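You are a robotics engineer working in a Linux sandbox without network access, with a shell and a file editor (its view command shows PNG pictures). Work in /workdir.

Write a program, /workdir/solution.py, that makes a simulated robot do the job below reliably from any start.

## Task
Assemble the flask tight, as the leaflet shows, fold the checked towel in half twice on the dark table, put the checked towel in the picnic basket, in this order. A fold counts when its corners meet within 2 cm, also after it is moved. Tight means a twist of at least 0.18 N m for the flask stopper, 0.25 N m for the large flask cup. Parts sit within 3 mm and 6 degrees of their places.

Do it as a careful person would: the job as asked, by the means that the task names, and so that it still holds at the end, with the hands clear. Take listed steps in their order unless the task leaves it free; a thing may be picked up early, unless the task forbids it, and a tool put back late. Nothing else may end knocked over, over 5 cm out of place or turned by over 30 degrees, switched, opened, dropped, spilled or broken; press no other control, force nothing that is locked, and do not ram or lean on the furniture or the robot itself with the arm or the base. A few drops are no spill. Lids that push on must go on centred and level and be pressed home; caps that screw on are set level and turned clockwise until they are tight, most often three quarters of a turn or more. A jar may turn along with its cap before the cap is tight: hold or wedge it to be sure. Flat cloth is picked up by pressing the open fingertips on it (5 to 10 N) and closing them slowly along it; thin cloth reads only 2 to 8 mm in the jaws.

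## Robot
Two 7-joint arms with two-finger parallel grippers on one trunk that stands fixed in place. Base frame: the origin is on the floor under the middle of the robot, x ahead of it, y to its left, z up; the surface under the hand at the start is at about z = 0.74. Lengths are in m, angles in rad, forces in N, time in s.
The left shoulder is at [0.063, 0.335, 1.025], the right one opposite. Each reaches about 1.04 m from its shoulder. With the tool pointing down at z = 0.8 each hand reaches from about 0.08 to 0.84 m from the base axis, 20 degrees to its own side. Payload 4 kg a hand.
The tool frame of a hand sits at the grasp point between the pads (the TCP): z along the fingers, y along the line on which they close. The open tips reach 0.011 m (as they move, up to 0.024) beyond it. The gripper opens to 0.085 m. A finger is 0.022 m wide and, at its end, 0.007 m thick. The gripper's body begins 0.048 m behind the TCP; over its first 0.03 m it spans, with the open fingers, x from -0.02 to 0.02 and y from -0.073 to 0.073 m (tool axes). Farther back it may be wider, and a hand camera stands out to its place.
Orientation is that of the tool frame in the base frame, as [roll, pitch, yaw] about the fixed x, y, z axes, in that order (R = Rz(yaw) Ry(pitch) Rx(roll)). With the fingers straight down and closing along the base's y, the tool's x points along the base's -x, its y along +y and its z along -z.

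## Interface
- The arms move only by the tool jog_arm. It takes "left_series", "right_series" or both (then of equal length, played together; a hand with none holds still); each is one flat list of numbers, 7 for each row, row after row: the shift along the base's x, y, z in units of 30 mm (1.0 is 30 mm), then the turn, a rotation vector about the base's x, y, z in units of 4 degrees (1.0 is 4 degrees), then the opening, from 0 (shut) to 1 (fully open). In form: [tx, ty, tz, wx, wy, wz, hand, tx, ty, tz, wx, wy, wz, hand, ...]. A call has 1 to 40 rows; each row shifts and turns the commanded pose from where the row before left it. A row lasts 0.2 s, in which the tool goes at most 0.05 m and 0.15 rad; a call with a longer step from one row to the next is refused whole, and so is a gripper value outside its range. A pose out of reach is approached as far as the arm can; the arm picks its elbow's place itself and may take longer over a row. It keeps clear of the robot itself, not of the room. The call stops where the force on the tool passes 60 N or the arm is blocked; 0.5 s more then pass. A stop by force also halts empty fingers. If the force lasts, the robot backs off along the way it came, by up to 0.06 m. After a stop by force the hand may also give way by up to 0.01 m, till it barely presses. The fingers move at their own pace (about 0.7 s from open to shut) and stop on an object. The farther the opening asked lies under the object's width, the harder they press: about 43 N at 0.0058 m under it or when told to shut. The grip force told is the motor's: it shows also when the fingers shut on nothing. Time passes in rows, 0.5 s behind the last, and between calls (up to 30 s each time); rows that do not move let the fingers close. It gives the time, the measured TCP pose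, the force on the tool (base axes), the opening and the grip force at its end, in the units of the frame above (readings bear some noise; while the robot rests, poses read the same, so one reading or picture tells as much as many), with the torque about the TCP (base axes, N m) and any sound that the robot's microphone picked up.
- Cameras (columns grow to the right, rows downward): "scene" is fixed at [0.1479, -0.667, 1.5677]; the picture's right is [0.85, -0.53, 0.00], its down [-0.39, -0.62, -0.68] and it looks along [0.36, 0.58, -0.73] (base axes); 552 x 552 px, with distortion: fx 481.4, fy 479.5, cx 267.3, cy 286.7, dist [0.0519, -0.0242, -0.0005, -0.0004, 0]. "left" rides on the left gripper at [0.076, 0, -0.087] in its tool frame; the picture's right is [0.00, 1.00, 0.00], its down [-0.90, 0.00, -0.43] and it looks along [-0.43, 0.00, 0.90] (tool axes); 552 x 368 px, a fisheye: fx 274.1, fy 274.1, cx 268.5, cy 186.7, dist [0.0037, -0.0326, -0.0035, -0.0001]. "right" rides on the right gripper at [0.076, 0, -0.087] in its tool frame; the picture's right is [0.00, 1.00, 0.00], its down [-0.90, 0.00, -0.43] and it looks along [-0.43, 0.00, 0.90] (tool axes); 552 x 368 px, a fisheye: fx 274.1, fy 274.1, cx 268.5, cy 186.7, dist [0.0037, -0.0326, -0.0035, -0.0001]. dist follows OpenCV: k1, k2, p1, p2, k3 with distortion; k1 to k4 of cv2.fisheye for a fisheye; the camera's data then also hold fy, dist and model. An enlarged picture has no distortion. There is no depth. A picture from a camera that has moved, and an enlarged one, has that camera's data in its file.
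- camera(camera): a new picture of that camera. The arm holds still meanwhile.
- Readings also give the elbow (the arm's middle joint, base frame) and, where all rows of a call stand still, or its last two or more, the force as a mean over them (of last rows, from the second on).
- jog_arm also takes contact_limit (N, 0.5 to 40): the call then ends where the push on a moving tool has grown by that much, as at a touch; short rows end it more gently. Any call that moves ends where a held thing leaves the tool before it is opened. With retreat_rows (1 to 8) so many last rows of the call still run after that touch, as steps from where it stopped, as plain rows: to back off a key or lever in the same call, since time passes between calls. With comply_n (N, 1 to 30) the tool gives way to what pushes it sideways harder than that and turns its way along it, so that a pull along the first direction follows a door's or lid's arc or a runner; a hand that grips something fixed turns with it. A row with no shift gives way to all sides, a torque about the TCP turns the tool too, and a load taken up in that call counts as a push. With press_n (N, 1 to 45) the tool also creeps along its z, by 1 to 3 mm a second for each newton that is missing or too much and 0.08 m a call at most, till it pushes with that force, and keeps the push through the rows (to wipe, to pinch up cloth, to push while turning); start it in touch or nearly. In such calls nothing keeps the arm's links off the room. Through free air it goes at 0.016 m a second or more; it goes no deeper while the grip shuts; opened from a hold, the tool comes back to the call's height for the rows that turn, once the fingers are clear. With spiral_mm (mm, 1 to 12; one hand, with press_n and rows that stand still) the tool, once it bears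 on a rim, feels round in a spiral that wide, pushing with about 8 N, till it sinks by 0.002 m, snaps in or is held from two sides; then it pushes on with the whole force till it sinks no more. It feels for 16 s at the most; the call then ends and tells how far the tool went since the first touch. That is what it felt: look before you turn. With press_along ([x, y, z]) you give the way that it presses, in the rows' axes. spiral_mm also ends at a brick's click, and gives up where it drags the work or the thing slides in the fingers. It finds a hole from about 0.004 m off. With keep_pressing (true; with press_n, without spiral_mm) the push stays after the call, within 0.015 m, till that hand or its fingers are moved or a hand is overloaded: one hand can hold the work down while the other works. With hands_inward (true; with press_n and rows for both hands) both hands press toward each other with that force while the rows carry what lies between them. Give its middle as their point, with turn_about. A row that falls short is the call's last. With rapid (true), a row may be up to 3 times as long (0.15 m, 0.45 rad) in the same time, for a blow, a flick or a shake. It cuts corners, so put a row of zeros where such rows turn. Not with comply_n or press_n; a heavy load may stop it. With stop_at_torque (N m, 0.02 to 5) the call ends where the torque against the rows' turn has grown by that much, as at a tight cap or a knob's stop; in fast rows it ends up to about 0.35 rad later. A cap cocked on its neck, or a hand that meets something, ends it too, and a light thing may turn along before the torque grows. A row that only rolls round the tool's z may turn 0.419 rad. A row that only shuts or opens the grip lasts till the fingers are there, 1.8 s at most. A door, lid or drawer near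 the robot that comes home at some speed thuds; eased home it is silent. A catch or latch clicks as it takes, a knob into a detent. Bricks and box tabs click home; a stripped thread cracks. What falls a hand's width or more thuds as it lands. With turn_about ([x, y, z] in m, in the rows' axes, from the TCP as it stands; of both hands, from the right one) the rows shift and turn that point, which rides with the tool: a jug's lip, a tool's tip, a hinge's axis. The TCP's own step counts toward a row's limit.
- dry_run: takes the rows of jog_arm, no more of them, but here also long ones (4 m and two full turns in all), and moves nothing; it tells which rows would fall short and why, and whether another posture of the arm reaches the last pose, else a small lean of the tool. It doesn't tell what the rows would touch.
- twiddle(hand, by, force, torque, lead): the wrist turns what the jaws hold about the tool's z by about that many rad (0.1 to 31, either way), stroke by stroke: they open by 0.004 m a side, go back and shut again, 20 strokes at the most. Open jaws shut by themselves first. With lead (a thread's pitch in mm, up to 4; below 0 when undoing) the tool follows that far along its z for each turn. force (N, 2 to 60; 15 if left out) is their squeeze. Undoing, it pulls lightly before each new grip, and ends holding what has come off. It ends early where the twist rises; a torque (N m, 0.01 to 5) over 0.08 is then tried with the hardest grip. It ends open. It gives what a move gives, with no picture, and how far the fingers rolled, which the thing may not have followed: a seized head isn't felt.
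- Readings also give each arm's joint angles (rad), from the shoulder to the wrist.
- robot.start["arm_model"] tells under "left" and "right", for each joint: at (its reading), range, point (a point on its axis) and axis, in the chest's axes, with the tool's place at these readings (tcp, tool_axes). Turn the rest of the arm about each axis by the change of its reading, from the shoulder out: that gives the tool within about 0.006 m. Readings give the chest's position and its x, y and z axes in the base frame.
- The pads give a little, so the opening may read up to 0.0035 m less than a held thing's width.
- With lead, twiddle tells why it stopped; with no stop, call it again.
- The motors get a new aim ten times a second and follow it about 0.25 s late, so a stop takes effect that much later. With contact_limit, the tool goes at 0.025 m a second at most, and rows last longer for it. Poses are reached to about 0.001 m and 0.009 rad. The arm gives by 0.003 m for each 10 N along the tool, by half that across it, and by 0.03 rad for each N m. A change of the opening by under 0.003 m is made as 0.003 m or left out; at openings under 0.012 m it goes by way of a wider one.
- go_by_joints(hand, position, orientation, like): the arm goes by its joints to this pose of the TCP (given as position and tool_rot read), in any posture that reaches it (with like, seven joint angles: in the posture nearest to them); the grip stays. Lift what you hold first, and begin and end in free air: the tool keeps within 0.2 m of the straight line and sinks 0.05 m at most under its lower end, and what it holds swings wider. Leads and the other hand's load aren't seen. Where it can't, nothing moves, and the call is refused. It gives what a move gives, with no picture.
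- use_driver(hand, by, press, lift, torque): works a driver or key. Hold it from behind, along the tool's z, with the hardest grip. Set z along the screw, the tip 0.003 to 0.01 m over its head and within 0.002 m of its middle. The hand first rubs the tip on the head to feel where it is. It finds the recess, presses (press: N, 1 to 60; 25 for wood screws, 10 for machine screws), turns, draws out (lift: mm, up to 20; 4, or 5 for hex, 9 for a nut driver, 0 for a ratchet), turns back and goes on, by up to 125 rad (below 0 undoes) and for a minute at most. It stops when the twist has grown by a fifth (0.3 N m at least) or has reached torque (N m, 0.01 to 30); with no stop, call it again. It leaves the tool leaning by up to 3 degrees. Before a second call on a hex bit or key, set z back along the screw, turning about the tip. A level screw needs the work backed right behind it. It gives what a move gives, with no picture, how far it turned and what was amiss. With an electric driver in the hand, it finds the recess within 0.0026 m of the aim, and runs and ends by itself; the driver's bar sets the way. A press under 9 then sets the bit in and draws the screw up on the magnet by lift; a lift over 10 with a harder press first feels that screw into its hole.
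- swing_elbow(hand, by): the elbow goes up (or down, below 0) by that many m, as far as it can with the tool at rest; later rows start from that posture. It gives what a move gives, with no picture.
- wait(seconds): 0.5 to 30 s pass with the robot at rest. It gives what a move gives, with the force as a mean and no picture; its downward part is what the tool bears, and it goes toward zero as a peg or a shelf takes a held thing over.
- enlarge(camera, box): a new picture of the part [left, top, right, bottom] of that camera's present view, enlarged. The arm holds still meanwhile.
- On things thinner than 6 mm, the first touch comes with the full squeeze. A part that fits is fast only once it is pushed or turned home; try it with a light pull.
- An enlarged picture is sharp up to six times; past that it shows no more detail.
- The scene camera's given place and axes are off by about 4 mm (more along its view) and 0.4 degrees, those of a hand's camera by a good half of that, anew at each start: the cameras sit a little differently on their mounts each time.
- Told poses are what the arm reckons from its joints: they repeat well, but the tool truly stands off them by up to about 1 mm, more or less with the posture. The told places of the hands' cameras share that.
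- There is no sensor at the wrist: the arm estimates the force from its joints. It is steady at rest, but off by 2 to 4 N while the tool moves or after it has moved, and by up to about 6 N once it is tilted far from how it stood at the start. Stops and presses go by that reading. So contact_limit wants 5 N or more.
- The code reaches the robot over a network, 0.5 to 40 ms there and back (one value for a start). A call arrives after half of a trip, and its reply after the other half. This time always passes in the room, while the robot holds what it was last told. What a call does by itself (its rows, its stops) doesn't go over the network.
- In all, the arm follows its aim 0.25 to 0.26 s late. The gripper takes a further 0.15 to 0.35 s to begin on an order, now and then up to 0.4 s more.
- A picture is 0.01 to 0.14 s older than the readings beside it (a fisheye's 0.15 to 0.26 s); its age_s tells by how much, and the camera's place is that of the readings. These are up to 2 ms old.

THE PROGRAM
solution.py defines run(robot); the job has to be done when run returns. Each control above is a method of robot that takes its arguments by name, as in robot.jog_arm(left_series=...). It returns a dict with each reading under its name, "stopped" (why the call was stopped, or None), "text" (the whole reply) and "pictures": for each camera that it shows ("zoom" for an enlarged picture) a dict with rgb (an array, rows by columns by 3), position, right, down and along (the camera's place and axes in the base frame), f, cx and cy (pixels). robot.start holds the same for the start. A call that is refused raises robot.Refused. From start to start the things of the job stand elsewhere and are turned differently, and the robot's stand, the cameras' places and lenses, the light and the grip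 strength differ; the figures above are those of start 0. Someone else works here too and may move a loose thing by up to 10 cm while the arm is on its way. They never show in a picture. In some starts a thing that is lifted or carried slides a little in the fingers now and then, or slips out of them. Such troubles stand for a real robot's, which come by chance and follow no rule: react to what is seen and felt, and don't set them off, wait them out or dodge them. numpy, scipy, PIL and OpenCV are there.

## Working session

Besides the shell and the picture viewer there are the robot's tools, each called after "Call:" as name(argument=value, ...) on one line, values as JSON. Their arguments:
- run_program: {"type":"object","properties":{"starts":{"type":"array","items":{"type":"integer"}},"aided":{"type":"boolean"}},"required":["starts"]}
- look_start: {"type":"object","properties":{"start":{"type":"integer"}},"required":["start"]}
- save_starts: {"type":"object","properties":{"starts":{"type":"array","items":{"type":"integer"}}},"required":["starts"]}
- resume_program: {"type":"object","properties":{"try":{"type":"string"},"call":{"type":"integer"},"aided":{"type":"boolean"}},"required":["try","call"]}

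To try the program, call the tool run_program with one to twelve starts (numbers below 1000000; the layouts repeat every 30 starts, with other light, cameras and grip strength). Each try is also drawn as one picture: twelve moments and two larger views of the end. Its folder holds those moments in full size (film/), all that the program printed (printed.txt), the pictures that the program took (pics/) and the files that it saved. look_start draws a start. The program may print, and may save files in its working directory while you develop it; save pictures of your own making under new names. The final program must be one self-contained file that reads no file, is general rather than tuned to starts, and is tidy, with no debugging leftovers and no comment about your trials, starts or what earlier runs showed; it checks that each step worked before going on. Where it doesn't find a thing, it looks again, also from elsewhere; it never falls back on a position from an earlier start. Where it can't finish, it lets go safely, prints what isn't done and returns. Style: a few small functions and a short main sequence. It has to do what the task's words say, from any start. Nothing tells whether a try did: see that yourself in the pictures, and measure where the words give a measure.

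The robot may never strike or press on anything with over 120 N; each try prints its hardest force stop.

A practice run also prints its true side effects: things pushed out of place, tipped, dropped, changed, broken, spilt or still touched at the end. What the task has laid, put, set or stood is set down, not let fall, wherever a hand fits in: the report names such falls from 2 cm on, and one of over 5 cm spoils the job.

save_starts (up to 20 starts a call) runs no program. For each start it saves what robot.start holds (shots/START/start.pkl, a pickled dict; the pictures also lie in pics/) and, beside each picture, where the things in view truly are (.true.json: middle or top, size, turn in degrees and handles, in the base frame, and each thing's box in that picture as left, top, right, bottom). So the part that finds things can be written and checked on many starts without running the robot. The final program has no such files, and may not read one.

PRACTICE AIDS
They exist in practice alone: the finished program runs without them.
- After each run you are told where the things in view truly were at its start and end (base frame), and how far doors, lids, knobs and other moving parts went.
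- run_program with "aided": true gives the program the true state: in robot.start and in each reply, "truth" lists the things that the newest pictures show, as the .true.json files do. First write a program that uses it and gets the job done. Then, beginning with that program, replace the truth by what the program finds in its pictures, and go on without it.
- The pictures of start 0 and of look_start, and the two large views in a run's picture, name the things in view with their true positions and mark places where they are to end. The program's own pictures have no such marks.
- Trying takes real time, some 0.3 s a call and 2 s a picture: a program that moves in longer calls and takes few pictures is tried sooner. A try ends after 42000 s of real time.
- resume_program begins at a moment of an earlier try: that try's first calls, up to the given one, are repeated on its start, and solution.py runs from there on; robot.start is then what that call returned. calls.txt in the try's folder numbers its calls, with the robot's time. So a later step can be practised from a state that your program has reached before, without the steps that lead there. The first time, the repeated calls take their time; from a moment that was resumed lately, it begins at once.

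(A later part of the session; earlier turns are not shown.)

```bash
cd /workdir && cat src/f_towel.py && cat dev/cloth.py dev/x11.py dev/last.sh dev/dbg.py
```

```text
# ---------------------------------------------------------------- spreading, folding and packing the towel

DEPTH = 0.042                               # how far inside its hems a stack is scooped


def lies_flat(outline):
    """Whether the towel lies open and square, its near corners clean; the far hem may be turned back."""
    depth, width = outline.size
    return (abs(width - LONG) < 0.014 and SHORT - 0.055 < depth < SHORT + 0.015 and outline.area > 0.95 * depth * width
            and all(outline.missing(-1, side) < 0.014 and outline.missing(1, side) < 0.03 for side in (1, -1)))


def hem_poses(arms, table, outline, first, second):
    """Poses in which the hands pinch the towel at two vertices, the left one's first; None if they can't."""
    axis = bearing(second - first)
    inward = heading(axis + np.pi / 2) * np.sign(heading(axis + np.pi / 2) @ (outline.centre - first))
    yaws = (axis, axis + np.pi) if length(second - first) > 0.32 else (axis + np.pi / 2,) * 2
    poses = {arm: stance(arm, table, at(outline.inside(vertex + 0.006 * inward, 0.015, table.front), 0), yaw)
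             for arm, vertex, yaw in zip(arms, (first, second), yaws)}
    if any(pose is None or length(pose[1][1:]) > 0.55 for pose in poses.values()) or arms_gap(poses) < 0.16:
        return None
    return poses


def spread_once(arms, table, zone, outline, luck):
    """Take the towel by the ends of a long hem, or what comes nearest to that, and lay it out anew."""
    pairs = [(first, second) for first in outline.vertices for second in outline.vertices
             if first[1] - second[1] > 0.25 * length(first - second) > 0.04]
    pairs.sort(key=lambda pair: pair[0][0] + pair[1][0] - outline.hem_likeness(*pair) + luck())
    log("pairs", [(np.round(p, 2).ravel().tolist(), round(outline.hem_likeness(*p), 2)) for p in pairs[:3]])
    poses = next(filter(None, (hem_poses(arms, table, outline, *pair) for pair in pairs[:6])), None)
    if poses is None:
        tip = max(outline.vertices, key=lambda vertex: length(vertex - outline.centre) + 0.1 * luck())
        xy = outline.inside(tip, 0.02, table.front)
        arm, other = sorted(arms, key=lambda arm: length(xy - arm.shoulder[:2]))
        rest(other, table)
        poses = {arm: stance(arm, table, at(xy, 0), bearing(xy - arm.shoulder[:2]))}
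    approach(poses)
    pinch(poses)
    if len(poses) == 2:
        carrier = Carrier(arms, table)
        carrier.stretch(zone)
        if carrier.span > SHORT + 0.03 and len(holding(arms)) == 2:
            carrier.lay(zone.y, SHORT, zone.far - 0.04)
            release(arms)


def shed(arms, table, zone):
    """If a hand still holds the towel, lay it out with that hand; end with both hands open."""
    keeper = holding(arms)[-1:]
    release([arm for arm in arms if arm not in keeper and arm.width == 0], BITE)
    for arm in keeper:
        trail(arm, arms[arms[0] is arm], table, zone)


def spread_out(arms, table, zone):
    """Lay the towel out again and again till it lies flat; returns its outline then."""
    dice = np.random.default_rng(0)
    for done in range(14):
        try:
            outline = see_towel(arms, table, zone)
            if lies_flat(outline):
                return outline
            spread_once(arms, table, zone, outline, lambda: 0.08 * done * dice.normal())
        except Mishap as mishap:
            print(f"{mishap}; trying again")
            log("MISHAP", mishap)
        shed(arms, table, zone)
    raise Failure("the towel would not lie flat")


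def fold_lengthwise(arms, table, zone, outline):
    """Pinch both ends of the long middle line, so that the halves hang together, and lay them down."""
    poses = {}
    for arm, side in zip(arms, (outline.left, -outline.left)):
        middle = outline.edge(outline.centre + 0.17 * side, -outline.ahead) + SHORT / 2 * outline.ahead
        poses[arm] = stance(arm, table, at(outline.edge(middle, side) - 0.014 * side, 0), bearing(-side))
    approach(poses)
    pinch(poses, 0.041)
    carrier = Carrier(arms, table)
    carrier.carry([(carrier.middle, SHORT / 2 + 0.01, carrier.axis)])
    carrier.lay(zone.y, SHORT / 2, table.front + 0.205, 0.012)
    release(arms)


def stroke(arm, table, anchor, outward, side, widths, tilts):
    """Press down and work the jaws so that the inner finger stays at the anchor and the other slides."""
    poses = []
    for width, tilt in zip(widths, tilts):
        attitude = np.array([wrap(bearing(outward) + side * np.pi / 2), 0, side * tilt])
        inner_tip = tool_axes(attitude) @ [0, -side * width / 2, tip_reach(width)]
        poses.append((at(anchor, 0.01) - inner_tip, attitude))
    if not all(arm.reaches(*pose, 0.003) for pose in poses):
        raise Mishap("the towel is out of reach")
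    arm.width = widths[0]
    follow({arm: [(poses[0][0] + height * UP, poses[0][1]) for height in (0.04, 0.015, 0)]}, pause=2)
    peek(arm, "before", r=0.06)
    rows = arm.rows(poses[:1] * 5 + poses + poses[-1:] * 2, [widths[0]] * 5 + [*widths] + [widths[-1]] * 2)
    arm.call("jog_arm", **{f"{arm.side}_series": rows}, press_n=6, press_along=[0, 0, -1])
    arm.width = widths[-1]
    arm.resync()
    st([arm], "stroked"); rel([arm], "stroked"); peek(arm, "stroked", r=0.06)


def scoop(arm, table, edge, outward, layers, side):
    """Take a stack by its hems: one finger stays just over it, the other slides along the table and pushes them up."""
    widths = np.append(np.arange(DEPTH + 0.012, 0.002, -0.004), 0)
    tilts = np.arcsin((0.0011 * layers + 0.0006) / (np.maximum(widths, 0.002 * layers) + 0.007))
    yaw = wrap(bearing(outward) + side * np.pi / 2)
    approach({arm: stance(arm, table, at(edge - DEPTH / 2 * outward, 0), yaw)})
    stroke(arm, table, edge - DEPTH * outward, outward, side, widths, tilts)
    return yaw


def iron(arm, table, edge, outward, side):
    """Smooth out a hem that stands up: one finger pins the cloth, the other slides out over the hem."""
    widths = np.append(0, np.arange(0.004, 0.053, 0.004))
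    arm.width = 0
    stroke(arm, table, edge - 0.06 * outward, outward, side, widths, [-0.04] * len(widths))
    lift([arm], 0.06, step=0.02)


def fold_across(arms, table, zone, outline):
    """Take the strip's left end by its middle and lay it on the right end."""
    start, end = (outline.edge(outline.centre, side) for side in (outline.left, -outline.left))
    arm, other = arms if outline.centre[1] > 0.04 else arms[::-1]
    rest(other, table)
    yaw = scoop(arm, table, start, outline.left, 2, -1)
    first, last = start - DEPTH * outline.left, end + DEPTH * outline.left
    way = [stance(arm, table, at(first + share * (last - first), height), yaw, 0, roll) for share, height, roll in
           ((0.015, 0.04, 0), (0.23, 0.12, 0), (0.5, 0.16, 0), (0.75, 0.115, 0.2), (0.91, 0.05, 0.4), (1, 0.014, 0.5))]
    follow({arm: way}, step=0.022)
    rel([arm], "down")
    release([arm], 0.035)
    rel([arm], "released"); peek_scene(arm, "released", at(end, 0), 0.15)
    iron(arm, table, end, -outline.left, 1)


def basket_way(arm, table, basket):
    """Poses that draw the hanging towel over the basket's near rim and along its floor."""
    centre, angle = basket
    return [stance(arm, table, at(centre + along * heading(angle), height), angle + np.pi / 2, 0, roll)
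            for along, height, roll in ((-0.175, 0.27, 0), (-0.175, 0.2, 0), (-0.12, 0.18, 0), (-0.03, 0.11, 0.1),
                                        (0.04, 0.05, 0.3), (0.068, 0.02, 0.4))]


def pack(arms, table, outline, basket):
    """Take the folded towel by the middle of its open end and lay it in the basket."""
    left, right = arms
    rest(left, table)
    yaw = scoop(right, table, outline.edge(outline.centre, -outline.left), -outline.left, 4, 1)
    tips = tips_of(right)[:2]
    follow({right: [stance(right, table, at(tips + back * outline.left, height), yaw)
                    for back, height in ((0.005, 0.04), (0.06, 0.14), (0.13, 0.21), (0.13, 0.27))]}, pause=2)
    rel([right], "lifted"); peek_scene(right, "hang", tips_of(right) - 0.1 * UP, 0.2); st([right], "hang")
    way = basket_way(right, table, basket)
    follow({right: way[:2]}, pause=2)
    follow({right: way[2:]}, step=0.02)
    rel([right], "down"); peek_scene(right, "down", at(basket[0], 0), 0.2)
    release([right], 0.03)

import time as _t, pickle
T0=_t.time()
def tw(a,tag=''):
    t=tru(a,'checked towel')
    if t is None: log(tag,'no truth'); return None
    c=np.array(t['own_corners']); log(tag,'t',a.readings['clock'],'real',round(_t.time()-T0),str(np.round((c-[0,0,TABLE])*1000).astype(int).tolist()).replace(' ',''),'open',t['lies_open'],{k:v for k,v in t.items() if k not in('centre','own_corners','lies_open','top_z')} or ''); return c
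def scene(a,tag=''):
    a.call('camera',camera='scene'); return tw(a,tag)
def arms_of(robot):
    R=dict(robot.start); return Arm(robot,'left',R),Arm(robot,'right',R)
def which(a):
    a.call('camera',camera='scene'); b=tru(a,'picnic basket')['top']
    return min(LAYOUTS,key=lambda s:length(np.array(LAYOUTS[s]['basket'][:2])-b[:2]))
def true_table(s):
    Y=LAYOUTS[s]; cx,cy=Y['table']; t=Table.__new__(Table); t.grid=g=Grid((0.1,-1.1),(1.05,0.95),0.005); x,y=np.moveaxis(g.xy,-1,0)
    t.front,t.back=cx-0.25,cx+0.25; t.top=(abs(x-cx)<0.25)&(abs(y-cy)<1)
    t.tall=(x>Y['leaf'][0]-0.0725)&(abs(y-Y['leaf'][1])<0.21)|(x>cx+0.08)&(y>cy+0.2)
    b=Y['basket']; t.clutter=t.tall|(y>cy+0.11)
    t.to_tall,t.to_clutter=t.distances(t.tall),t.distances(t.clutter); t.things={}
    depth=Y['leaf'][0]-0.0725-t.front
    zone=Zone(t.front+min(depth,0.357),float(np.clip(0,b[1]+0.125+0.26,cy+0.11-0.3)))
    return t,zone
def prelude(arms):
    """set the loose parts down along the back of the table, by their true places"""
    s=which(arms[0]); Y=LAYOUTS[s]; cx,cy=Y['table']; table,zone=true_table(s); log('layout',s,Y['table'],zone)
    play({a:a.line([0.42,a.aim[1],1.15]) for a in arms})
    for a in arms: a.swing(*rest_pose(a))
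    byname={p.name:p for p in (FLASK,*PARTS)}; gone=set()
    def update():
        for n,p in byname.items():
            t=tru(arms[0],n)
            if t and n not in gone: table.things[n]=Thing(np.array(t['centre'][:2]),p)
    for n,xy in Y['parts'].items(): table.things[n]=Thing(np.array(xy),byname[n])
    arms[0].call('camera',camera='scene'); update()
    global locate
    def locate(arm,table,name):
        arm.picture(); update(); return table.things[name].xy
    inside=lambda xy:(xy[...,0]<table.front+0.38)&(xy[...,1]<zone.y+0.4)
    for k in range(14):
        todo=[n for n,t in table.things.items() if inside(t.xy)]
        if not todo: break
        n=min(todo,key=lambda n:-table.things[n].xy[1]-0.3*(n==FLASK.name))
        xy=table.grid.xy[::2,::2].reshape(-1,2); xy=xy[~inside(xy)&(table.grid.lookup(table.to_clutter,xy)>0.03)&(xy[:,0]<table.back-0.03)&(xy[:,0]>table.front+0.03)&(table.apart(xy,[n])>0.068)]
        xy=xy[np.argsort(-xy[:,0]-0.3*xy[:,1])]
        try: move(arms,table,n,xy)
        except Failure as f:
            log('prelude',f)
            for a in arms:
                if a.load: a.go(at([table.front-0.06,a.aim[1]],0.2),(0,0,0)); let_go(a)
            if not isinstance(f,Mishap): table.things.pop(n,None); gone.add(n)
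            else: arms[0].picture(); update()
    for a in arms: rest(a,table)
    log('prelude done',arms[0].readings['clock'],round(_t.time()-T0),{n:t.xy for n,t in table.things.items()})
    return s,table,zone
PK=[]
def keep(v,tag,c=None):
    im=np.ascontiguousarray(v['rgb'][...,::-1]); s=300/max(im.shape[:2]); im=cv2.resize(im,None,fx=s,fy=s,interpolation=cv2.INTER_AREA); o=np.zeros((300,300,3),np.uint8); o[:im.shape[0],:im.shape[1]]=im
    if c is not None:
        for k,q in enumerate(project(v,c)*s):
            if np.all(np.abs(q)<1000): cv2.circle(o,(int(q[0]),int(q[1])),4,(255,0,0),1); cv2.putText(o,str(k),(int(q[0])+5,int(q[1])),0,0.45,(255,0,0),1)
    cv2.putText(o,tag,(3,14),0,0.5,(0,255,0),1); PK.append(o)
    t=PK+[o*0]*(-len(PK)%4); cv2.imwrite('peek.png',np.vstack([np.hstack(t[i:i+4]) for i in range(0,len(t),4)]))
def corners(a):
    t=tru(a,'checked towel'); return None if t is None else np.array(t['own_corners'])
def peek(a,tag,p=None,r=0.045):
    v=a.close_up(tips_of(a) if p is None else p,r); keep(v,tag+' '+a.side[0],corners(a))
def peek_scene(a,tag,p,r=0.3):
    cam=a.call('camera',camera='scene')['pictures']['scene']; c=corners(a); q=project(cam,p); w=r*cam['f']/length(p-cam['position'])
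    v=a.call('enlarge',camera='scene',box=[int(x) for x in np.clip([q[0]-w,q[1]-w,q[0]+w,q[1]+w],0,552)])['pictures']['zoom']; keep(v,tag,c)

V={}; N=[0]
def rel(arms,tag): return scene(list(arms)[0],'   '+tag)
def st(arms,tag): arms=list(arms); log('   ',tag,arms[0].readings['clock'],*[f"| {a.side[0]} {np.round(1000*(tips_of(a)-[0,0,TABLE])).astype(int)} att {np.round(a.attitude,1)} op {1000*a.opening:.1f} F {float(a.read('finger_force')):.0f} Fz {a.read('ft_force')[2]:.1f}" for a in arms])
def draw(views,o,c=None):
    g=o.grid; P=g.level(0.003); im=np.where((g.xy[...,1]>o.centre[1])[...,None],sample(views[0],P),sample(views[1],P))[...,::-1].astype(np.uint8)
    im[o.mask&~morph(o.mask,cv2.MORPH_ERODE,1)]=(0,255,0); im=im[::-1,::-1].copy(); px=lambda p:tuple(int(v) for v in (np.array(g.shape)-1-(p[:2]-g.low)/g.pitch)[::-1])
    for p in o.vertices: cv2.circle(im,px(p),2,(0,0,255),-1)
    for k,p in enumerate([] if c is None else c): cv2.circle(im,px(p),3,(255,0,0),1); cv2.putText(im,str(k),(px(p)[0]+5,px(p)[1]),0,0.4,(255,0,0),1)
    m=int(np.clip(px(o.centre)[0],150,im.shape[1]-150)); return im[20:240,m-150:m+150].copy()
def record(arms,views,table,zone,o):
    c=corners(arms[1]); tw(arms[1],'SIGHT %d size %s area %.3f miss %s'%(N[0],np.round(o.size*1000),o.area/LONG/SHORT,[round(1000*o.missing(a,b)) for a in (-1,1) for b in (1,-1)]))
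    pickle.dump((views,c,V.get('layout'),tuple(zone)),open('sight%d.pkl'%N[0],'wb')); cv2.imwrite('sight%d.png'%N[0],draw(views,o,c)); N[0]+=1
def resumed(robot):
    arms=arms_of(robot); s=which(arms[0]); table,zone=true_table(s); V['layout']=s; return arms,s,table,zone
def gaps(a):
    c=scene(a,'RESULT'); d=c[:,None]-c; log('   max gap xy %.0f xyz %.0f'%(1000*length(d[...,:2]).max(),1000*length(d).max()),'pairs',[round(1000*length(c[i]-c[j])) for i,j in((0,3),(1,2),(0,1),(3,2))])
def run(robot):
    arms,s,table,zone=resumed(robot); L,R=arms; b=LAYOUTS[s]['basket']
    try:
        o=see_towel(arms,table,zone); gaps(L)
        fold_across(arms,table,zone,o); o=see_towel(arms,table,zone); gaps(L); peek(R,'fold2',at(o.centre,0),0.15); peek_scene(L,'fold2',at(o.centre,0),0.18)
        pack(arms,table,o,(np.array(b[:2]),np.radians(b[2]+90))); rest(R,table); gaps(L); peek_scene(L,'end',at(b[:2],0),0.2)
    except Failure as f: log('FAILED',f)
#!/bin/sh
# show the log of the newest run(s) and make /tmp/m.png of sights + peeks
cd /workdir; n=${1:-$(ls runs | tail -1 | cut -c1-3)}
for d in runs/${n}_start${2:-*}; do echo "== $d"; cut -c1-${W:-230} $d/log.txt; done
python3 - "$n" "${2:-*}" <<'PY'
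import cv2,numpy as np,glob,sys,re
rows=[]
for d in sorted(glob.glob(f'runs/{sys.argv[1]}_start{sys.argv[2]}')):
    ims=[]
    for f in sorted(glob.glob(d+'/sight*.png'),key=lambda f:int(re.findall(r'sight(\d+)',f)[0])):
        i=cv2.imread(f); cv2.putText(i,re.sub('.*start','',f).replace('sight','')[:-4],(2,12),0,0.45,(255,255,0),1); ims.append(i)
    if ims:
        ims+=[ims[0]*0]*(-len(ims)%5); rows+=[np.hstack(ims[i:i+5]) for i in range(0,len(ims),5)]
    p=cv2.imread(d+"/peek.png") if glob.glob(d+"/peek.png") else None
    if p is not None: rows.append(np.pad(p,((0,0),(0,1500-p.shape[1]),(0,0))))
if rows: cv2.imwrite('/tmp/m.png',np.vstack(rows))
PY


import json, time
np.set_printoptions(precision=4, suppress=True, linewidth=200)
def log(*a):
    with open('log.txt','a') as f: print(*[round(float(v),4) if isinstance(v,(float,np.floating)) else v for v in a],file=f)
def show(a,tag):
    L=a.readings; h=a.side
    log(f'  {tag} {h[0]} t',L['clock'],np.round(a.position,4),np.round(a.attitude,2),'F',L[h+'_ft_force'],'T',L[h+'_ft_torque'],'op',L[h+'_opening'],L[h+'_finger_force'])
    for l in L['text'].split('\n'):
        if not l.startswith(('clock','left_','right_','chest','left joints','right joints')): log('      >',l[:200])
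def tru(a,n):
    for t in a.readings.get('truth',[]):
        if t['name']==n: return {k:v for k,v in t.items() if k not in('name','size','box','corners')}
_call=Arm.call
def _logged(self,control,**k):
    r=_call(self,control,**k)
    if control in('jog_arm','go_by_joints') and (r['stopped'] or 'out of reach' in r['text']) and 'contact_limit' not in k:
        log('   !!',r['clock'],r['stopped'],[l[:160] for l in r['text'].split('\n') if not l.startswith(('clock','left_','right_','chest','left joints','right joints'))][:3])
    return r
Arm.call=_logged
```

```bash
cd /workdir && cat dev/old_f_centre2.py | sed -n 60,200p; cat dev/x14.py dev/x9.py
```

```text
            outline = see_towel(arms, table, zone)
            if lies_flat(outline):
                return outline
            spread_once(arms, table, zone, outline, lambda: 0.08 * done * dice.normal())
        except Mishap as mishap:
            print(f"{mishap}; trying again")
            log("MISHAP", mishap)
        shed(arms, table, zone)
    raise Failure("the towel would not lie flat")


def fold_lengthwise(arms, table, zone, outline):
    """Pinch both ends of the long middle line, so that the halves hang together, and lay them down."""
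    poses = {}
    for arm, side in zip(arms, (outline.left, -outline.left)):
        middle = outline.edge(outline.centre + 0.17 * side, -outline.ahead) + SHORT / 2 * outline.ahead
        poses[arm] = stance(arm, table, at(outline.edge(middle, side) - 0.014 * side, 0), bearing(-side))
    approach(poses)
    pinch(poses, 0.041)
    carrier = Carrier(arms, table)
    carrier.carry([(carrier.middle, SHORT / 2 + 0.01, carrier.axis)])
    carrier.lay(zone.y, SHORT / 2, table.front + 0.205, 0.012, 0.22)
    release(arms)


def fold_across(arms, table, zone, outline):
    """Pinch both ends of the strip's short middle line, turn it in the air and lay it with its corners over the edge."""
    far, near = arms
    pitches, yaw = (-0.1, 0.35), bearing(outline.ahead)
    middle = np.mean([outline.edge(outline.centre + 0.04 * outline.ahead, end) for end in (outline.left, -outline.left)], 0)
    poses = {arm: stance(arm, table, at(outline.edge(middle, side) - inset * side, 0), yaw, pitch)
             for arm, side, inset, pitch in zip(arms, (outline.ahead, -outline.ahead), (0.014, 0.02), pitches)}
    approach(poses)
    pinch({far: poses[far]}, 0.046, 0.003)
    lift([far], 0.03, step=0.015, pause=1)
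    pinch({near: poses[near]}, V.get("bite2", 0.05), 0.003)
    peek(near, "F2")
    carrier = Carrier(arms, table, pitches)
    carrier.carry([(carrier.middle, LONG / 2 + 0.01, axis) for axis in (carrier.axis, ABREAST)], step=0.025)
    rel(arms, "turned"); st(arms, "turned")
    carrier.lay(zone.y, LONG / 2, table.front + 0.225, 0.008)
    release(arms)


def scoop(arm, table, edge, outward, depth, yaw):
    """Pin the layers with one finger, so deep inside their edge, and push the edge up against it with the other."""
    bite, lean = depth + 0.012, 0.12 * np.sign(outward @ heading(yaw - np.pi / 2))
    position, attitude = stance(arm, table, at(edge + (bite / 2 - depth) * outward, 0), yaw, 0, lean)
    approach({arm: (position, attitude)})
    arm.width = bite
    arm.go(position + 0.03 * UP)
    arm.go(position + 0.012 * UP, pause=2)
    peek(arm, "open", r=0.06)
    widths = np.array([bite] * 6 + [*np.arange(bite - 0.004, 0.002, -0.004), 0, 0, 0])
    shifts = np.diff(np.maximum(widths, 0.008), prepend=bite) / 2
    rows = [float(value) for width, shift in zip(widths, shifts) for value in (*shift * outward / 0.03, 0, 0, 0, 0, width / JAWS)]
    arm.call("jog_arm", **{f"{arm.side}_series": rows}, press_n=6, press_along=[0, 0, -1])
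    arm.width = 0
    arm.resync()
    st([arm], "clamped"); rel([arm], "clamped"); peek(arm, "clamped", r=0.06)


def basket_way(arm, table, basket):
    """Poses that draw the hanging towel over the basket's near rim and along its floor."""
    centre, angle = basket
    return [stance(arm, table, at(centre + along * heading(angle), height), angle - np.pi / 2, 0, -roll)
            for along, height, roll in ((-0.175, 0.27, 0), (-0.175, 0.2, 0), (-0.12, 0.18, 0), (-0.03, 0.11, 0.1),
                                        (0.04, 0.05, 0.3), (0.07, 0.02, 0.45))]


def pack(arms, table, outline, basket):
    """Take the folded towel by the middle of its open end and lay it in the basket."""
    left, right = arms
    rest(left, table)
    yaw = bearing(outline.left)
    scoop(right, table, outline.edge(outline.centre, -outline.ahead), -outline.ahead, V.get("depth", 0.042), yaw)
    tips = tips_of(right)[:2]
    follow({right: [stance(right, table, at(tips + back * outline.ahead, height), yaw)
                    for back, height in ((0.005, 0.04), (0.06, 0.14), (0.13, 0.21), (0.13, 0.27))]}, pause=2)
    rel([right], "lifted"); peek_scene(right, "hang", tips_of(right) - 0.1 * UP, 0.2); st([right], "hang")
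    way = basket_way(right, table, basket)
    log("way", way[0], way[-1])
    follow({right: way[:2]}, pause=2)
    follow({right: way[2:4]}, step=0.02)
    rel([right], "rim"); peek_scene(right, "rim", at(basket[0] - [0.1, 0], 0), 0.2)
    follow({right: way[4:]}, step=0.02)
    rel([right], "down"); peek_scene(right, "down", at(basket[0], 0), 0.2)
    release([right], 0.035)
def run(robot):
    arms,s,table,zone=resumed(robot); L,R=arms
    outline=see_towel(arms,table,zone)
    far,near=arms; yaw=bearing(outline.ahead)
    middle=np.mean([outline.edge(outline.centre+0.04*outline.ahead,end) for end in (outline.left,-outline.left)],0)
    C=outline.edge(middle,outline.ahead)-0.014*outline.ahead; A=outline.edge(middle,-outline.ahead)
    pose=stance(far,table,at(C,0),yaw,-0.1); approach({far:pose}); pinch({far:pose},0.046,0.003)
    att=np.array([0,0.55,0]); near.go(at(A+[-0.1,-0.1],0.12),att); near.go(at(A+[-0.07,0],0.09),att,pause=2)
    for dx,h in ((0,0.05),(0,0.08),(0,0.11),(0.03,0.11),(0.03,0.14),(0.0,0.17)):
        follow({far:[stance(far,table,at(C+[dx,0],h),yaw,-0.1)]},step=0.02,pause=2)
        tag='%d %d'%(dx*1000,h*1000); rel(arms,tag); peek_scene(far,tag,at((A+C)/2,0.05),0.2); peek(near,tag,at(A+[0.02,0],0.02),0.11)
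def run(robot):
    arms,s,table,zone=resumed(robot); L,R=arms; b=LAYOUTS[s]['basket']
    try:
        o=see_towel(arms,table,zone)
        fold_lengthwise(arms,table,zone,o); o=see_towel(arms,table,zone); gaps(L)
        fold_across(arms,table,zone,o); o=see_towel(arms,table,zone); gaps(L); peek(R,'fold2',at(o.centre,0),0.15); peek_scene(L,'fold2',at(o.centre,0),0.18)
        pack(arms,table,o,(np.array(b[:2]),np.radians(b[2]+90))); rest(R,table); gaps(L); peek_scene(L,'end',at(b[:2],0),0.2)
    except Failure as f: log('FAILED',f)
```

```bash
cd /workdir && cat src/b_see.py src/c_table.py
```

```text
def in_view(camera, points):
    """Which points a hand camera sees past its open fingers."""
    column, row = np.moveaxis(project(camera, points), -1, 0)
    u, v = (column - camera["cx"]) / camera["f"], (row - camera["cy"]) / camera["f"]
    return (np.hypot(u, v) < 0.93) & (row > 1) & (v < 0.5) & ((v < 0.11) | (np.abs(u) < 0.26))


def tones(rgb, wood):
    """Log lightness, redness and blueness, each against the table's colour."""
    red, green, blue = np.moveaxis(np.log((rgb + 4.0) / (wood + 4.0)), -1, 0)
    return np.stack([green, red - green, blue - green], -1).astype(np.float32)


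def wood_colour(camera):
    """The table's colour in this picture."""
    pixels = camera["rgb"][::3, ::3].reshape(-1, 3).astype(float) + 1
    red, green, blue = pixels.T
    brown = (red > 1.25 * green) & (red < 1.65 * green) & (green > 1.2 * blue) & (green < 1.7 * blue) & (red > 45)
    return np.median(pixels[brown] if brown.sum() > 200 else pixels, axis=0)


def annulus(inner, outer, pitch):
    """A filter that takes the mean between two radii."""
    steps = np.arange(-round(outer / pitch) - 1, round(outer / pitch) + 2) * pitch
    radius = np.hypot(*np.meshgrid(steps, steps))
    weights = np.clip(np.minimum(radius - inner, outer - radius) / pitch + 0.5, 0, 1)
    return (weights / weights.sum()).astype(np.float32)


def disc(radius):
    return cv2.getStructuringElement(cv2.MORPH_ELLIPSE, (2 * radius + 1, 2 * radius + 1))


class Grid:
    """Square cells over a stretch of the table; the first index runs along x."""

    def __init__(self, low, high, pitch):
        self.low, self.pitch = np.array(low, float), pitch
        self.xy = np.stack(np.meshgrid(*(np.arange(a, b, pitch) for a, b in zip(low, high)), indexing="ij"), -1)
        self.shape = self.xy.shape[:2]

    def level(self, height):
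        return np.dstack([self.xy, np.full(self.shape, TABLE + height)])

    def lookup(self, values, xy):
        index = np.moveaxis((np.asarray(xy)[..., :2] - self.low) / self.pitch, -1, 0)
        return ndimage.map_coordinates(values, index.reshape(2, -1), order=1, mode="nearest").reshape(index.shape[1:])


def hull(mask):
    """The filled convex hull of a mask."""
    filled = np.zeros(mask.shape, np.uint8)
    if mask.any():
        cv2.fillConvexPoly(filled, cv2.convexHull(cv2.findNonZero(mask.astype(np.uint8))), 1)
    return filled > 0


def blobs(mask):
    """The connected pieces of a mask, largest first."""
    labels, count = ndimage.label(mask)
    sizes = np.bincount(labels.ravel())[1:]
    return [labels == index + 1 for index in np.argsort(-sizes)[:20]] if count else []


def morph(mask, operation, radius):
    return cv2.morphologyEx(mask.astype(np.uint8), operation, disc(radius)) > 0


# ---------------------------------------------------------------- the flask's parts

# Sizes in m. radius: of the outline; waist: where the pads take it, so far (hold) under its top;
# hole, rim: radii of the top face; tone: that face's colour, as tones() gives it;
# seat: height of the part's foot in the finished flask; thread: how far it screws down to that.
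Part = namedtuple("Part", "name radius waist hold hole rim height tone seat thread")
FLASK = Part("tea flask", 0.0303, 0.0234, 0.028, 0.0148, 0.0176, 0.162, (0.70, -0.32, 0.29), 0.000, 0)
SLEEVE = Part("cork sleeve", 0.0303, 0.0303, 0.008, 0.0273, 0.0303, 0.060, (0.25, -0.04, -0.05), 0.030, 0)
BAND = Part("grip band", 0.0303, 0.0303, 0.010, 0.0273, 0.0303, 0.018, (0.42, -0.08, -0.65), 0.090, 0)
RING = Part("shoulder ring", 0.0282, 0.0282, 0.008, 0.0239, 0.0282, 0.010, (0.15, 0.20, -0.12), 0.130, 0)
INFUSER = Part("leaf infuser", 0.0173, 0.0173, 0.005, 0.0109, 0.0173, 0.050, (0.70, -0.31, 0.31), 0.120, 0)
SEAL = Part("stopper seal", 0.0174, 0.0174, 0.007, 0.0079, 0.0174, 0.012, (-0.30, 0.65, 0.23), 0.167, 0)
STOPPER = Part("flask stopper", 0.0174, 0.0174, 0.011, 0, 0.0172, 0.023, (-0.15, -0.30, 0.32), 0.170, 0.006)
SMALL_CUP = Part("small flask cup", 0.0222, 0.0222, 0.020, 0, 0.0219, 0.048, (0.95, -0.32, 0.28), 0.150, 0)
LARGE_CUP = Part("large flask cup", 0.0270, 0.0270, 0.020, 0, 0.0267, 0.062, (0.20, -0.65, 0.14), 0.140, 0.006)
PARTS = (SLEEVE, BAND, RING, INFUSER, SEAL, STOPPER, SMALL_CUP, LARGE_CUP)
TONE_WEIGHTS = np.array([0.4, 1.5, 1.0], np.float32)


def rims_of(part):
    return [radius for radius in (part.hole, part.rim) if radius]


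def stray(image, part):
    """How far these tones lie from that of the part's top."""
    return length((image - np.float32(part.tone)) * TONE_WEIGHTS)


def likeness(part, image, pitch):
    """For each cell of a level view in tones, how much it looks like the middle of the part's top."""
    def mean(values, inner, outer):
        return cv2.filter2D(values, -1, annulus(inner, outer, pitch))

    radius = 0.022 if part is FLASK else part.rim
    inner = part.hole + 0.0007 if part.hole else -1
    face = mean(image, inner, radius - 0.0007)
    contrast = [length(face - mean(image, radius + 0.002, radius + 0.006))]
    if part.hole:
        contrast.append(length(face - mean(image, part.hole - 0.005, part.hole - 0.001)))
    contrast = np.minimum(np.mean(contrast, 0), 2 * np.min(contrast, 0)).clip(0, 0.6)
    return contrast - 2 * mean(stray(image, part), inner, radius - 0.0007)


def candidates(part, views, on_table):
    """The likeliest places of a part in these hand pictures, best first."""
    grid = Grid((0.2, -0.8), (0.95, 0.85), 0.002)
    total, weight = np.zeros(grid.shape), np.zeros(grid.shape)
    points = grid.level(part.height)
    for view in views:
        row, column = ((view["position"][:2] - grid.low) / grid.pitch).astype(int)
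        window = np.s_[max(row - 170, 0):row + 170, max(column - 140, 0):max(column + 140, 1)]
        seen = cv2.erode(in_view(view, points[window]).astype(np.uint8), disc(int(part.radius / grid.pitch)),
                         borderValue=0)
        rays = view["position"] - points[window]
        share = seen * (rays[..., 2] / length(rays)) ** 6
        total[window] += share * likeness(part, tones(sample(view, points[window]), wood_colour(view)), grid.pitch)
        weight[window] += share
    score = np.where((weight > 0.05) & on_table(grid.xy), total / (weight + 1e-9), -9)
    peaks = np.argwhere((score == ndimage.maximum_filter(score, 21)) & (score > -9))
    peaks = sorted(map(tuple, peaks), key=lambda cell: -score[cell])[:4]
    return [grid.xy[cell] for cell in peaks]


# ---------------------------------------------------------------- the table

Thing = namedtuple("Thing", "xy part")


class Table:
    """What stands where: the top's edges, leaflets, low clutter, and loose things as upright cylinders."""

    def __init__(self, views):
        self.grid = grid = Grid((0.1, -1.1), (1.05, 0.95), 0.005)
        points, x = grid.level(0), grid.xy[..., 0]
        seen = np.array([in_view(view, points) for view in views])
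        light, red, blue = np.moveaxis([tones(sample(view, points), wood_colour(view)) for view in views], -1, 0)
        wood = seen & (np.abs(light + 0.05) < 0.45) & (np.abs(red + 0.04) < 0.11) & (np.abs(blue - 0.04) < 0.12)
        grey = seen & (red < -0.17) & (blue > 0.12)
        self.bare = morph(wood.sum(0) > 0.25 * seen.sum(0), cv2.MORPH_OPEN, 1)
        top = blobs(morph(self.bare, cv2.MORPH_OPEN, 3))[0]
        self.front, self.back = np.percentile(x[top], [0.2, 99.8])
        self.top = hull(blobs(morph(self.bare, cv2.MORPH_OPEN, 1))[0])
        paper = (grey.sum(0) > 0.5 * seen.sum(0)) & ~self.bare & (x > self.front) & (x < self.back - 0.01)
        self.tall = np.zeros(grid.shape, bool)
        for sheet in blobs(morph(morph(paper, cv2.MORPH_CLOSE, 1), cv2.MORPH_OPEN, 3)):
            if sheet.sum() > 150 and x[sheet].max() > self.back - 0.1 and x[sheet].min() > self.front + 0.15:
                self.tall |= hull(sheet)
        self.clutter = morph(~self.bare & (x > self.front + 0.02), cv2.MORPH_OPEN, 1) | self.tall
        self.to_tall, self.to_clutter = self.distances(self.tall), self.distances(self.clutter)
        self.things = {}

    def distances(self, mask):
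        return ndimage.distance_transform_edt(~mask) * self.grid.pitch

    def wipe(self, xy, radius):
        """Strike a loose thing's own traces from the clutter."""
        away = length(self.grid.xy - xy)
        labels, _ = ndimage.label(self.clutter)
        for label in set(labels[away < radius]) - {0}:
            trace = labels == label
            self.clutter &= ~(trace if away[trace].max() < radius + 0.06 else away < radius + 0.01)
        self.to_clutter = self.distances(self.clutter | self.tall)

    def holds(self, xy):
        """Whether a thing could stand at these places."""
        return (self.grid.lookup(self.top, xy) & (xy[..., 0] > self.front + 0.01) & (xy[..., 0] < self.back - 0.01)
                & (self.grid.lookup(self.to_tall, xy) > 0.01))

    def apart(self, xy, but=()):
        """How far these places lie from the nearest loose thing's middle."""
        return np.min([np.ones(np.shape(xy)[:-1])] + [length(xy - thing.xy) for name, thing in self.things.items()
                                                      if name not in but], 0)

    def room(self, centres, radii, but=(), slack=0):
        """The least gap between these balls and everything that stands on the table, give or take the slack."""
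        xy, height = centres[..., :2], centres[..., 2] - TABLE
        foot = xy - np.multiply.outer(height.clip(0, 0.29), [0.24, 0])        # leaflets lean back
        sides = [(self.grid.lookup(self.to_tall, foot), 0.29), (self.back + 0.03 - xy[..., 0], 9),
                 (self.grid.lookup(self.to_clutter, xy) - slack, 0.075)]
        sides += [(length(xy - thing.xy) - thing.part.radius - slack, thing.part.height)
                  for name, thing in self.things.items() if name not in but]
        gaps = [np.hypot(np.maximum(across, 0), np.maximum(height - top, 0)) for across, top in sides]
        return (np.min(gaps, 0) - radii).min(-1)

    def spots(self, name, near, apart):
        """Free places for a loose thing, best first: so far from the others, and near this place."""
        xy = self.grid.xy[::3, ::3].reshape(-1, 2)
        xy = xy[(xy[:, 0] > self.front + 0.055) & (self.grid.lookup(self.to_clutter, xy) > 0.055)]
        gap = self.apart(xy, [name])
        order = np.argsort(0.1 * length(xy - near) - np.minimum(gap, apart))
        return xy[order][gap[order] > 0.07]


def hand_balls(position, attitude, width, load=None):
    """Balls that cover the hand and its load."""
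    pad = width / 2
    paired = [(0, pad + 0.004, 0.008, 0.012), (0, pad + 0.012, -0.018, 0.015), (0, 0.052, -0.058, 0.022),
              (0.076, 0.02, -0.1, 0.03)]
    balls = paired + [(x, -y, z, radius) for x, y, z, radius in paired]
    balls = np.array(balls + [(0, 0, -z, 0.045) for z in (0.1, 0.15, 0.2, 0.25, 0.31)])
    centres, radii = position + balls[:, :3] @ tool_axes(attitude).T, balls[:, 3]
    if load:
        radius = load.part.radius
        centres, radii = np.vstack([centres, position - UP * (load.hang - radius / 2)]), np.append(radii, radius)
    return centres, radii


def hand_room(table, poses, width, load=None, but=(), slack=0):
    return min(table.room(*hand_balls(*pose, width, load), but, slack) for pose in poses)


def draw_in(arm, position, attitude):
    """The place nearest to this one, at its height, that the arm reaches in this attitude."""
    outward = np.append(heading(bearing(position - 0.31 * tool_axes(attitude)[:, 2] - arm.shoulder)), 0)
    for shift in sorted(np.arange(-0.3, 0.15, 0.01), key=abs):
        if arm.reaches(position + shift * outward, attitude, 0.008):
            return position + shift * outward
    return position


def travel(arm, table, position, attitude, pause=0):
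    """Go up, across and down to a pose, high enough to clear everything on the way even if it was shifted."""
    routes = []
    for height in np.arange(max(arm.aim[2], position[2]) - TABLE, 0.5, 0.03):
        over_start = draw_in(arm, at(arm.aim, height), arm.attitude)
        over_end = draw_in(arm, at(position, height), attitude)
        across = arm.line(over_end, attitude, 0.035, start=(over_start, arm.attitude))
        across = [(over_start, arm.attitude)] + [(draw_in(arm, *pose), pose[1]) for pose in across]
        room = hand_room(table, across, arm.width, arm.load, slack=0.1)
        routes.append((min(room, 0.02) - 0.001 * height, across + [(position, attitude)]))
        if room > 0.02:
            break
    poses = []
    for pose in max(routes, key=lambda route: route[0])[1]:
        poses += arm.line(*pose, step=0.045, start=poses[-1] if poses else None)
    if not play({arm: poses + poses[-1:] * pause}):
        raise Mishap(f"the {arm.side} arm was stopped on its way")


def best_attitude(arm, table, poses_of, width, pitches=(0,), but=()):
    """(room, attitude) in which the arm reaches all positions of poses_of(attitude) with the most room."""
    choices = []
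    for pitch in pitches:
        for yaw in np.arange(-3.6, 3.6, 0.15):
            attitude = np.array([yaw, pitch, 0])
            poses = [(position, attitude) for position in poses_of(attitude)]
            if all(arm.reaches(*pose) for pose in poses):
                room = hand_room(table, poses, width, but=but)
                twist = abs(yaw - bearing(poses[0][0] - arm.shoulder))
                choices.append((min(room, 0.025) - 0.002 * twist - 0.03 * abs(pitch), room, attitude))
    return max(choices, key=lambda choice: choice[0])[1:] if choices else (-1, None)


def rest_pose(arm):
    return np.array([0.42, 1.45 * arm.shoulder[1], 1.12]), np.array([0, 0.1, 0])


def rest(arm, table):
    """Park the arm high up on its own side, with its elbow up."""
    if length(arm.aim - rest_pose(arm)[0]) > 0.001:
        travel(arm, table, *rest_pose(arm))
    if abs(arm.read("joint angles")[2]) > 0.6:
        arm.swing(*rest_pose(arm))


def survey(arms):
    """Hand pictures of the whole table, in a far row and a near row."""
    play({arm: arm.line([0.42, arm.aim[1], 1.15]) for arm in arms})
    for arm in arms:
        arm.swing(*rest_pose(arm))
    views = []
    for x, pitch, order in [(0.58, 0.445, 1), (0.46, -0.15, -1)]:
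        for sideways in [(0.6, -0.2), (0.4, -0.4), (0.2, -0.6), (0.0, -0.75)][::order]:
            paths = {arm: arm.line([x, y, 1.08], (0, pitch, 0)) for arm, y in zip(arms, sideways)}
            play({arm: poses + poses[-1:] * 2 for arm, poses in paths.items()})
            views += [arm.picture() for arm in arms]
    for index, arm in enumerate(arms):
        arm.wood = np.median([wood_colour(view) for view in views[index::2]], 0)
    return views
```

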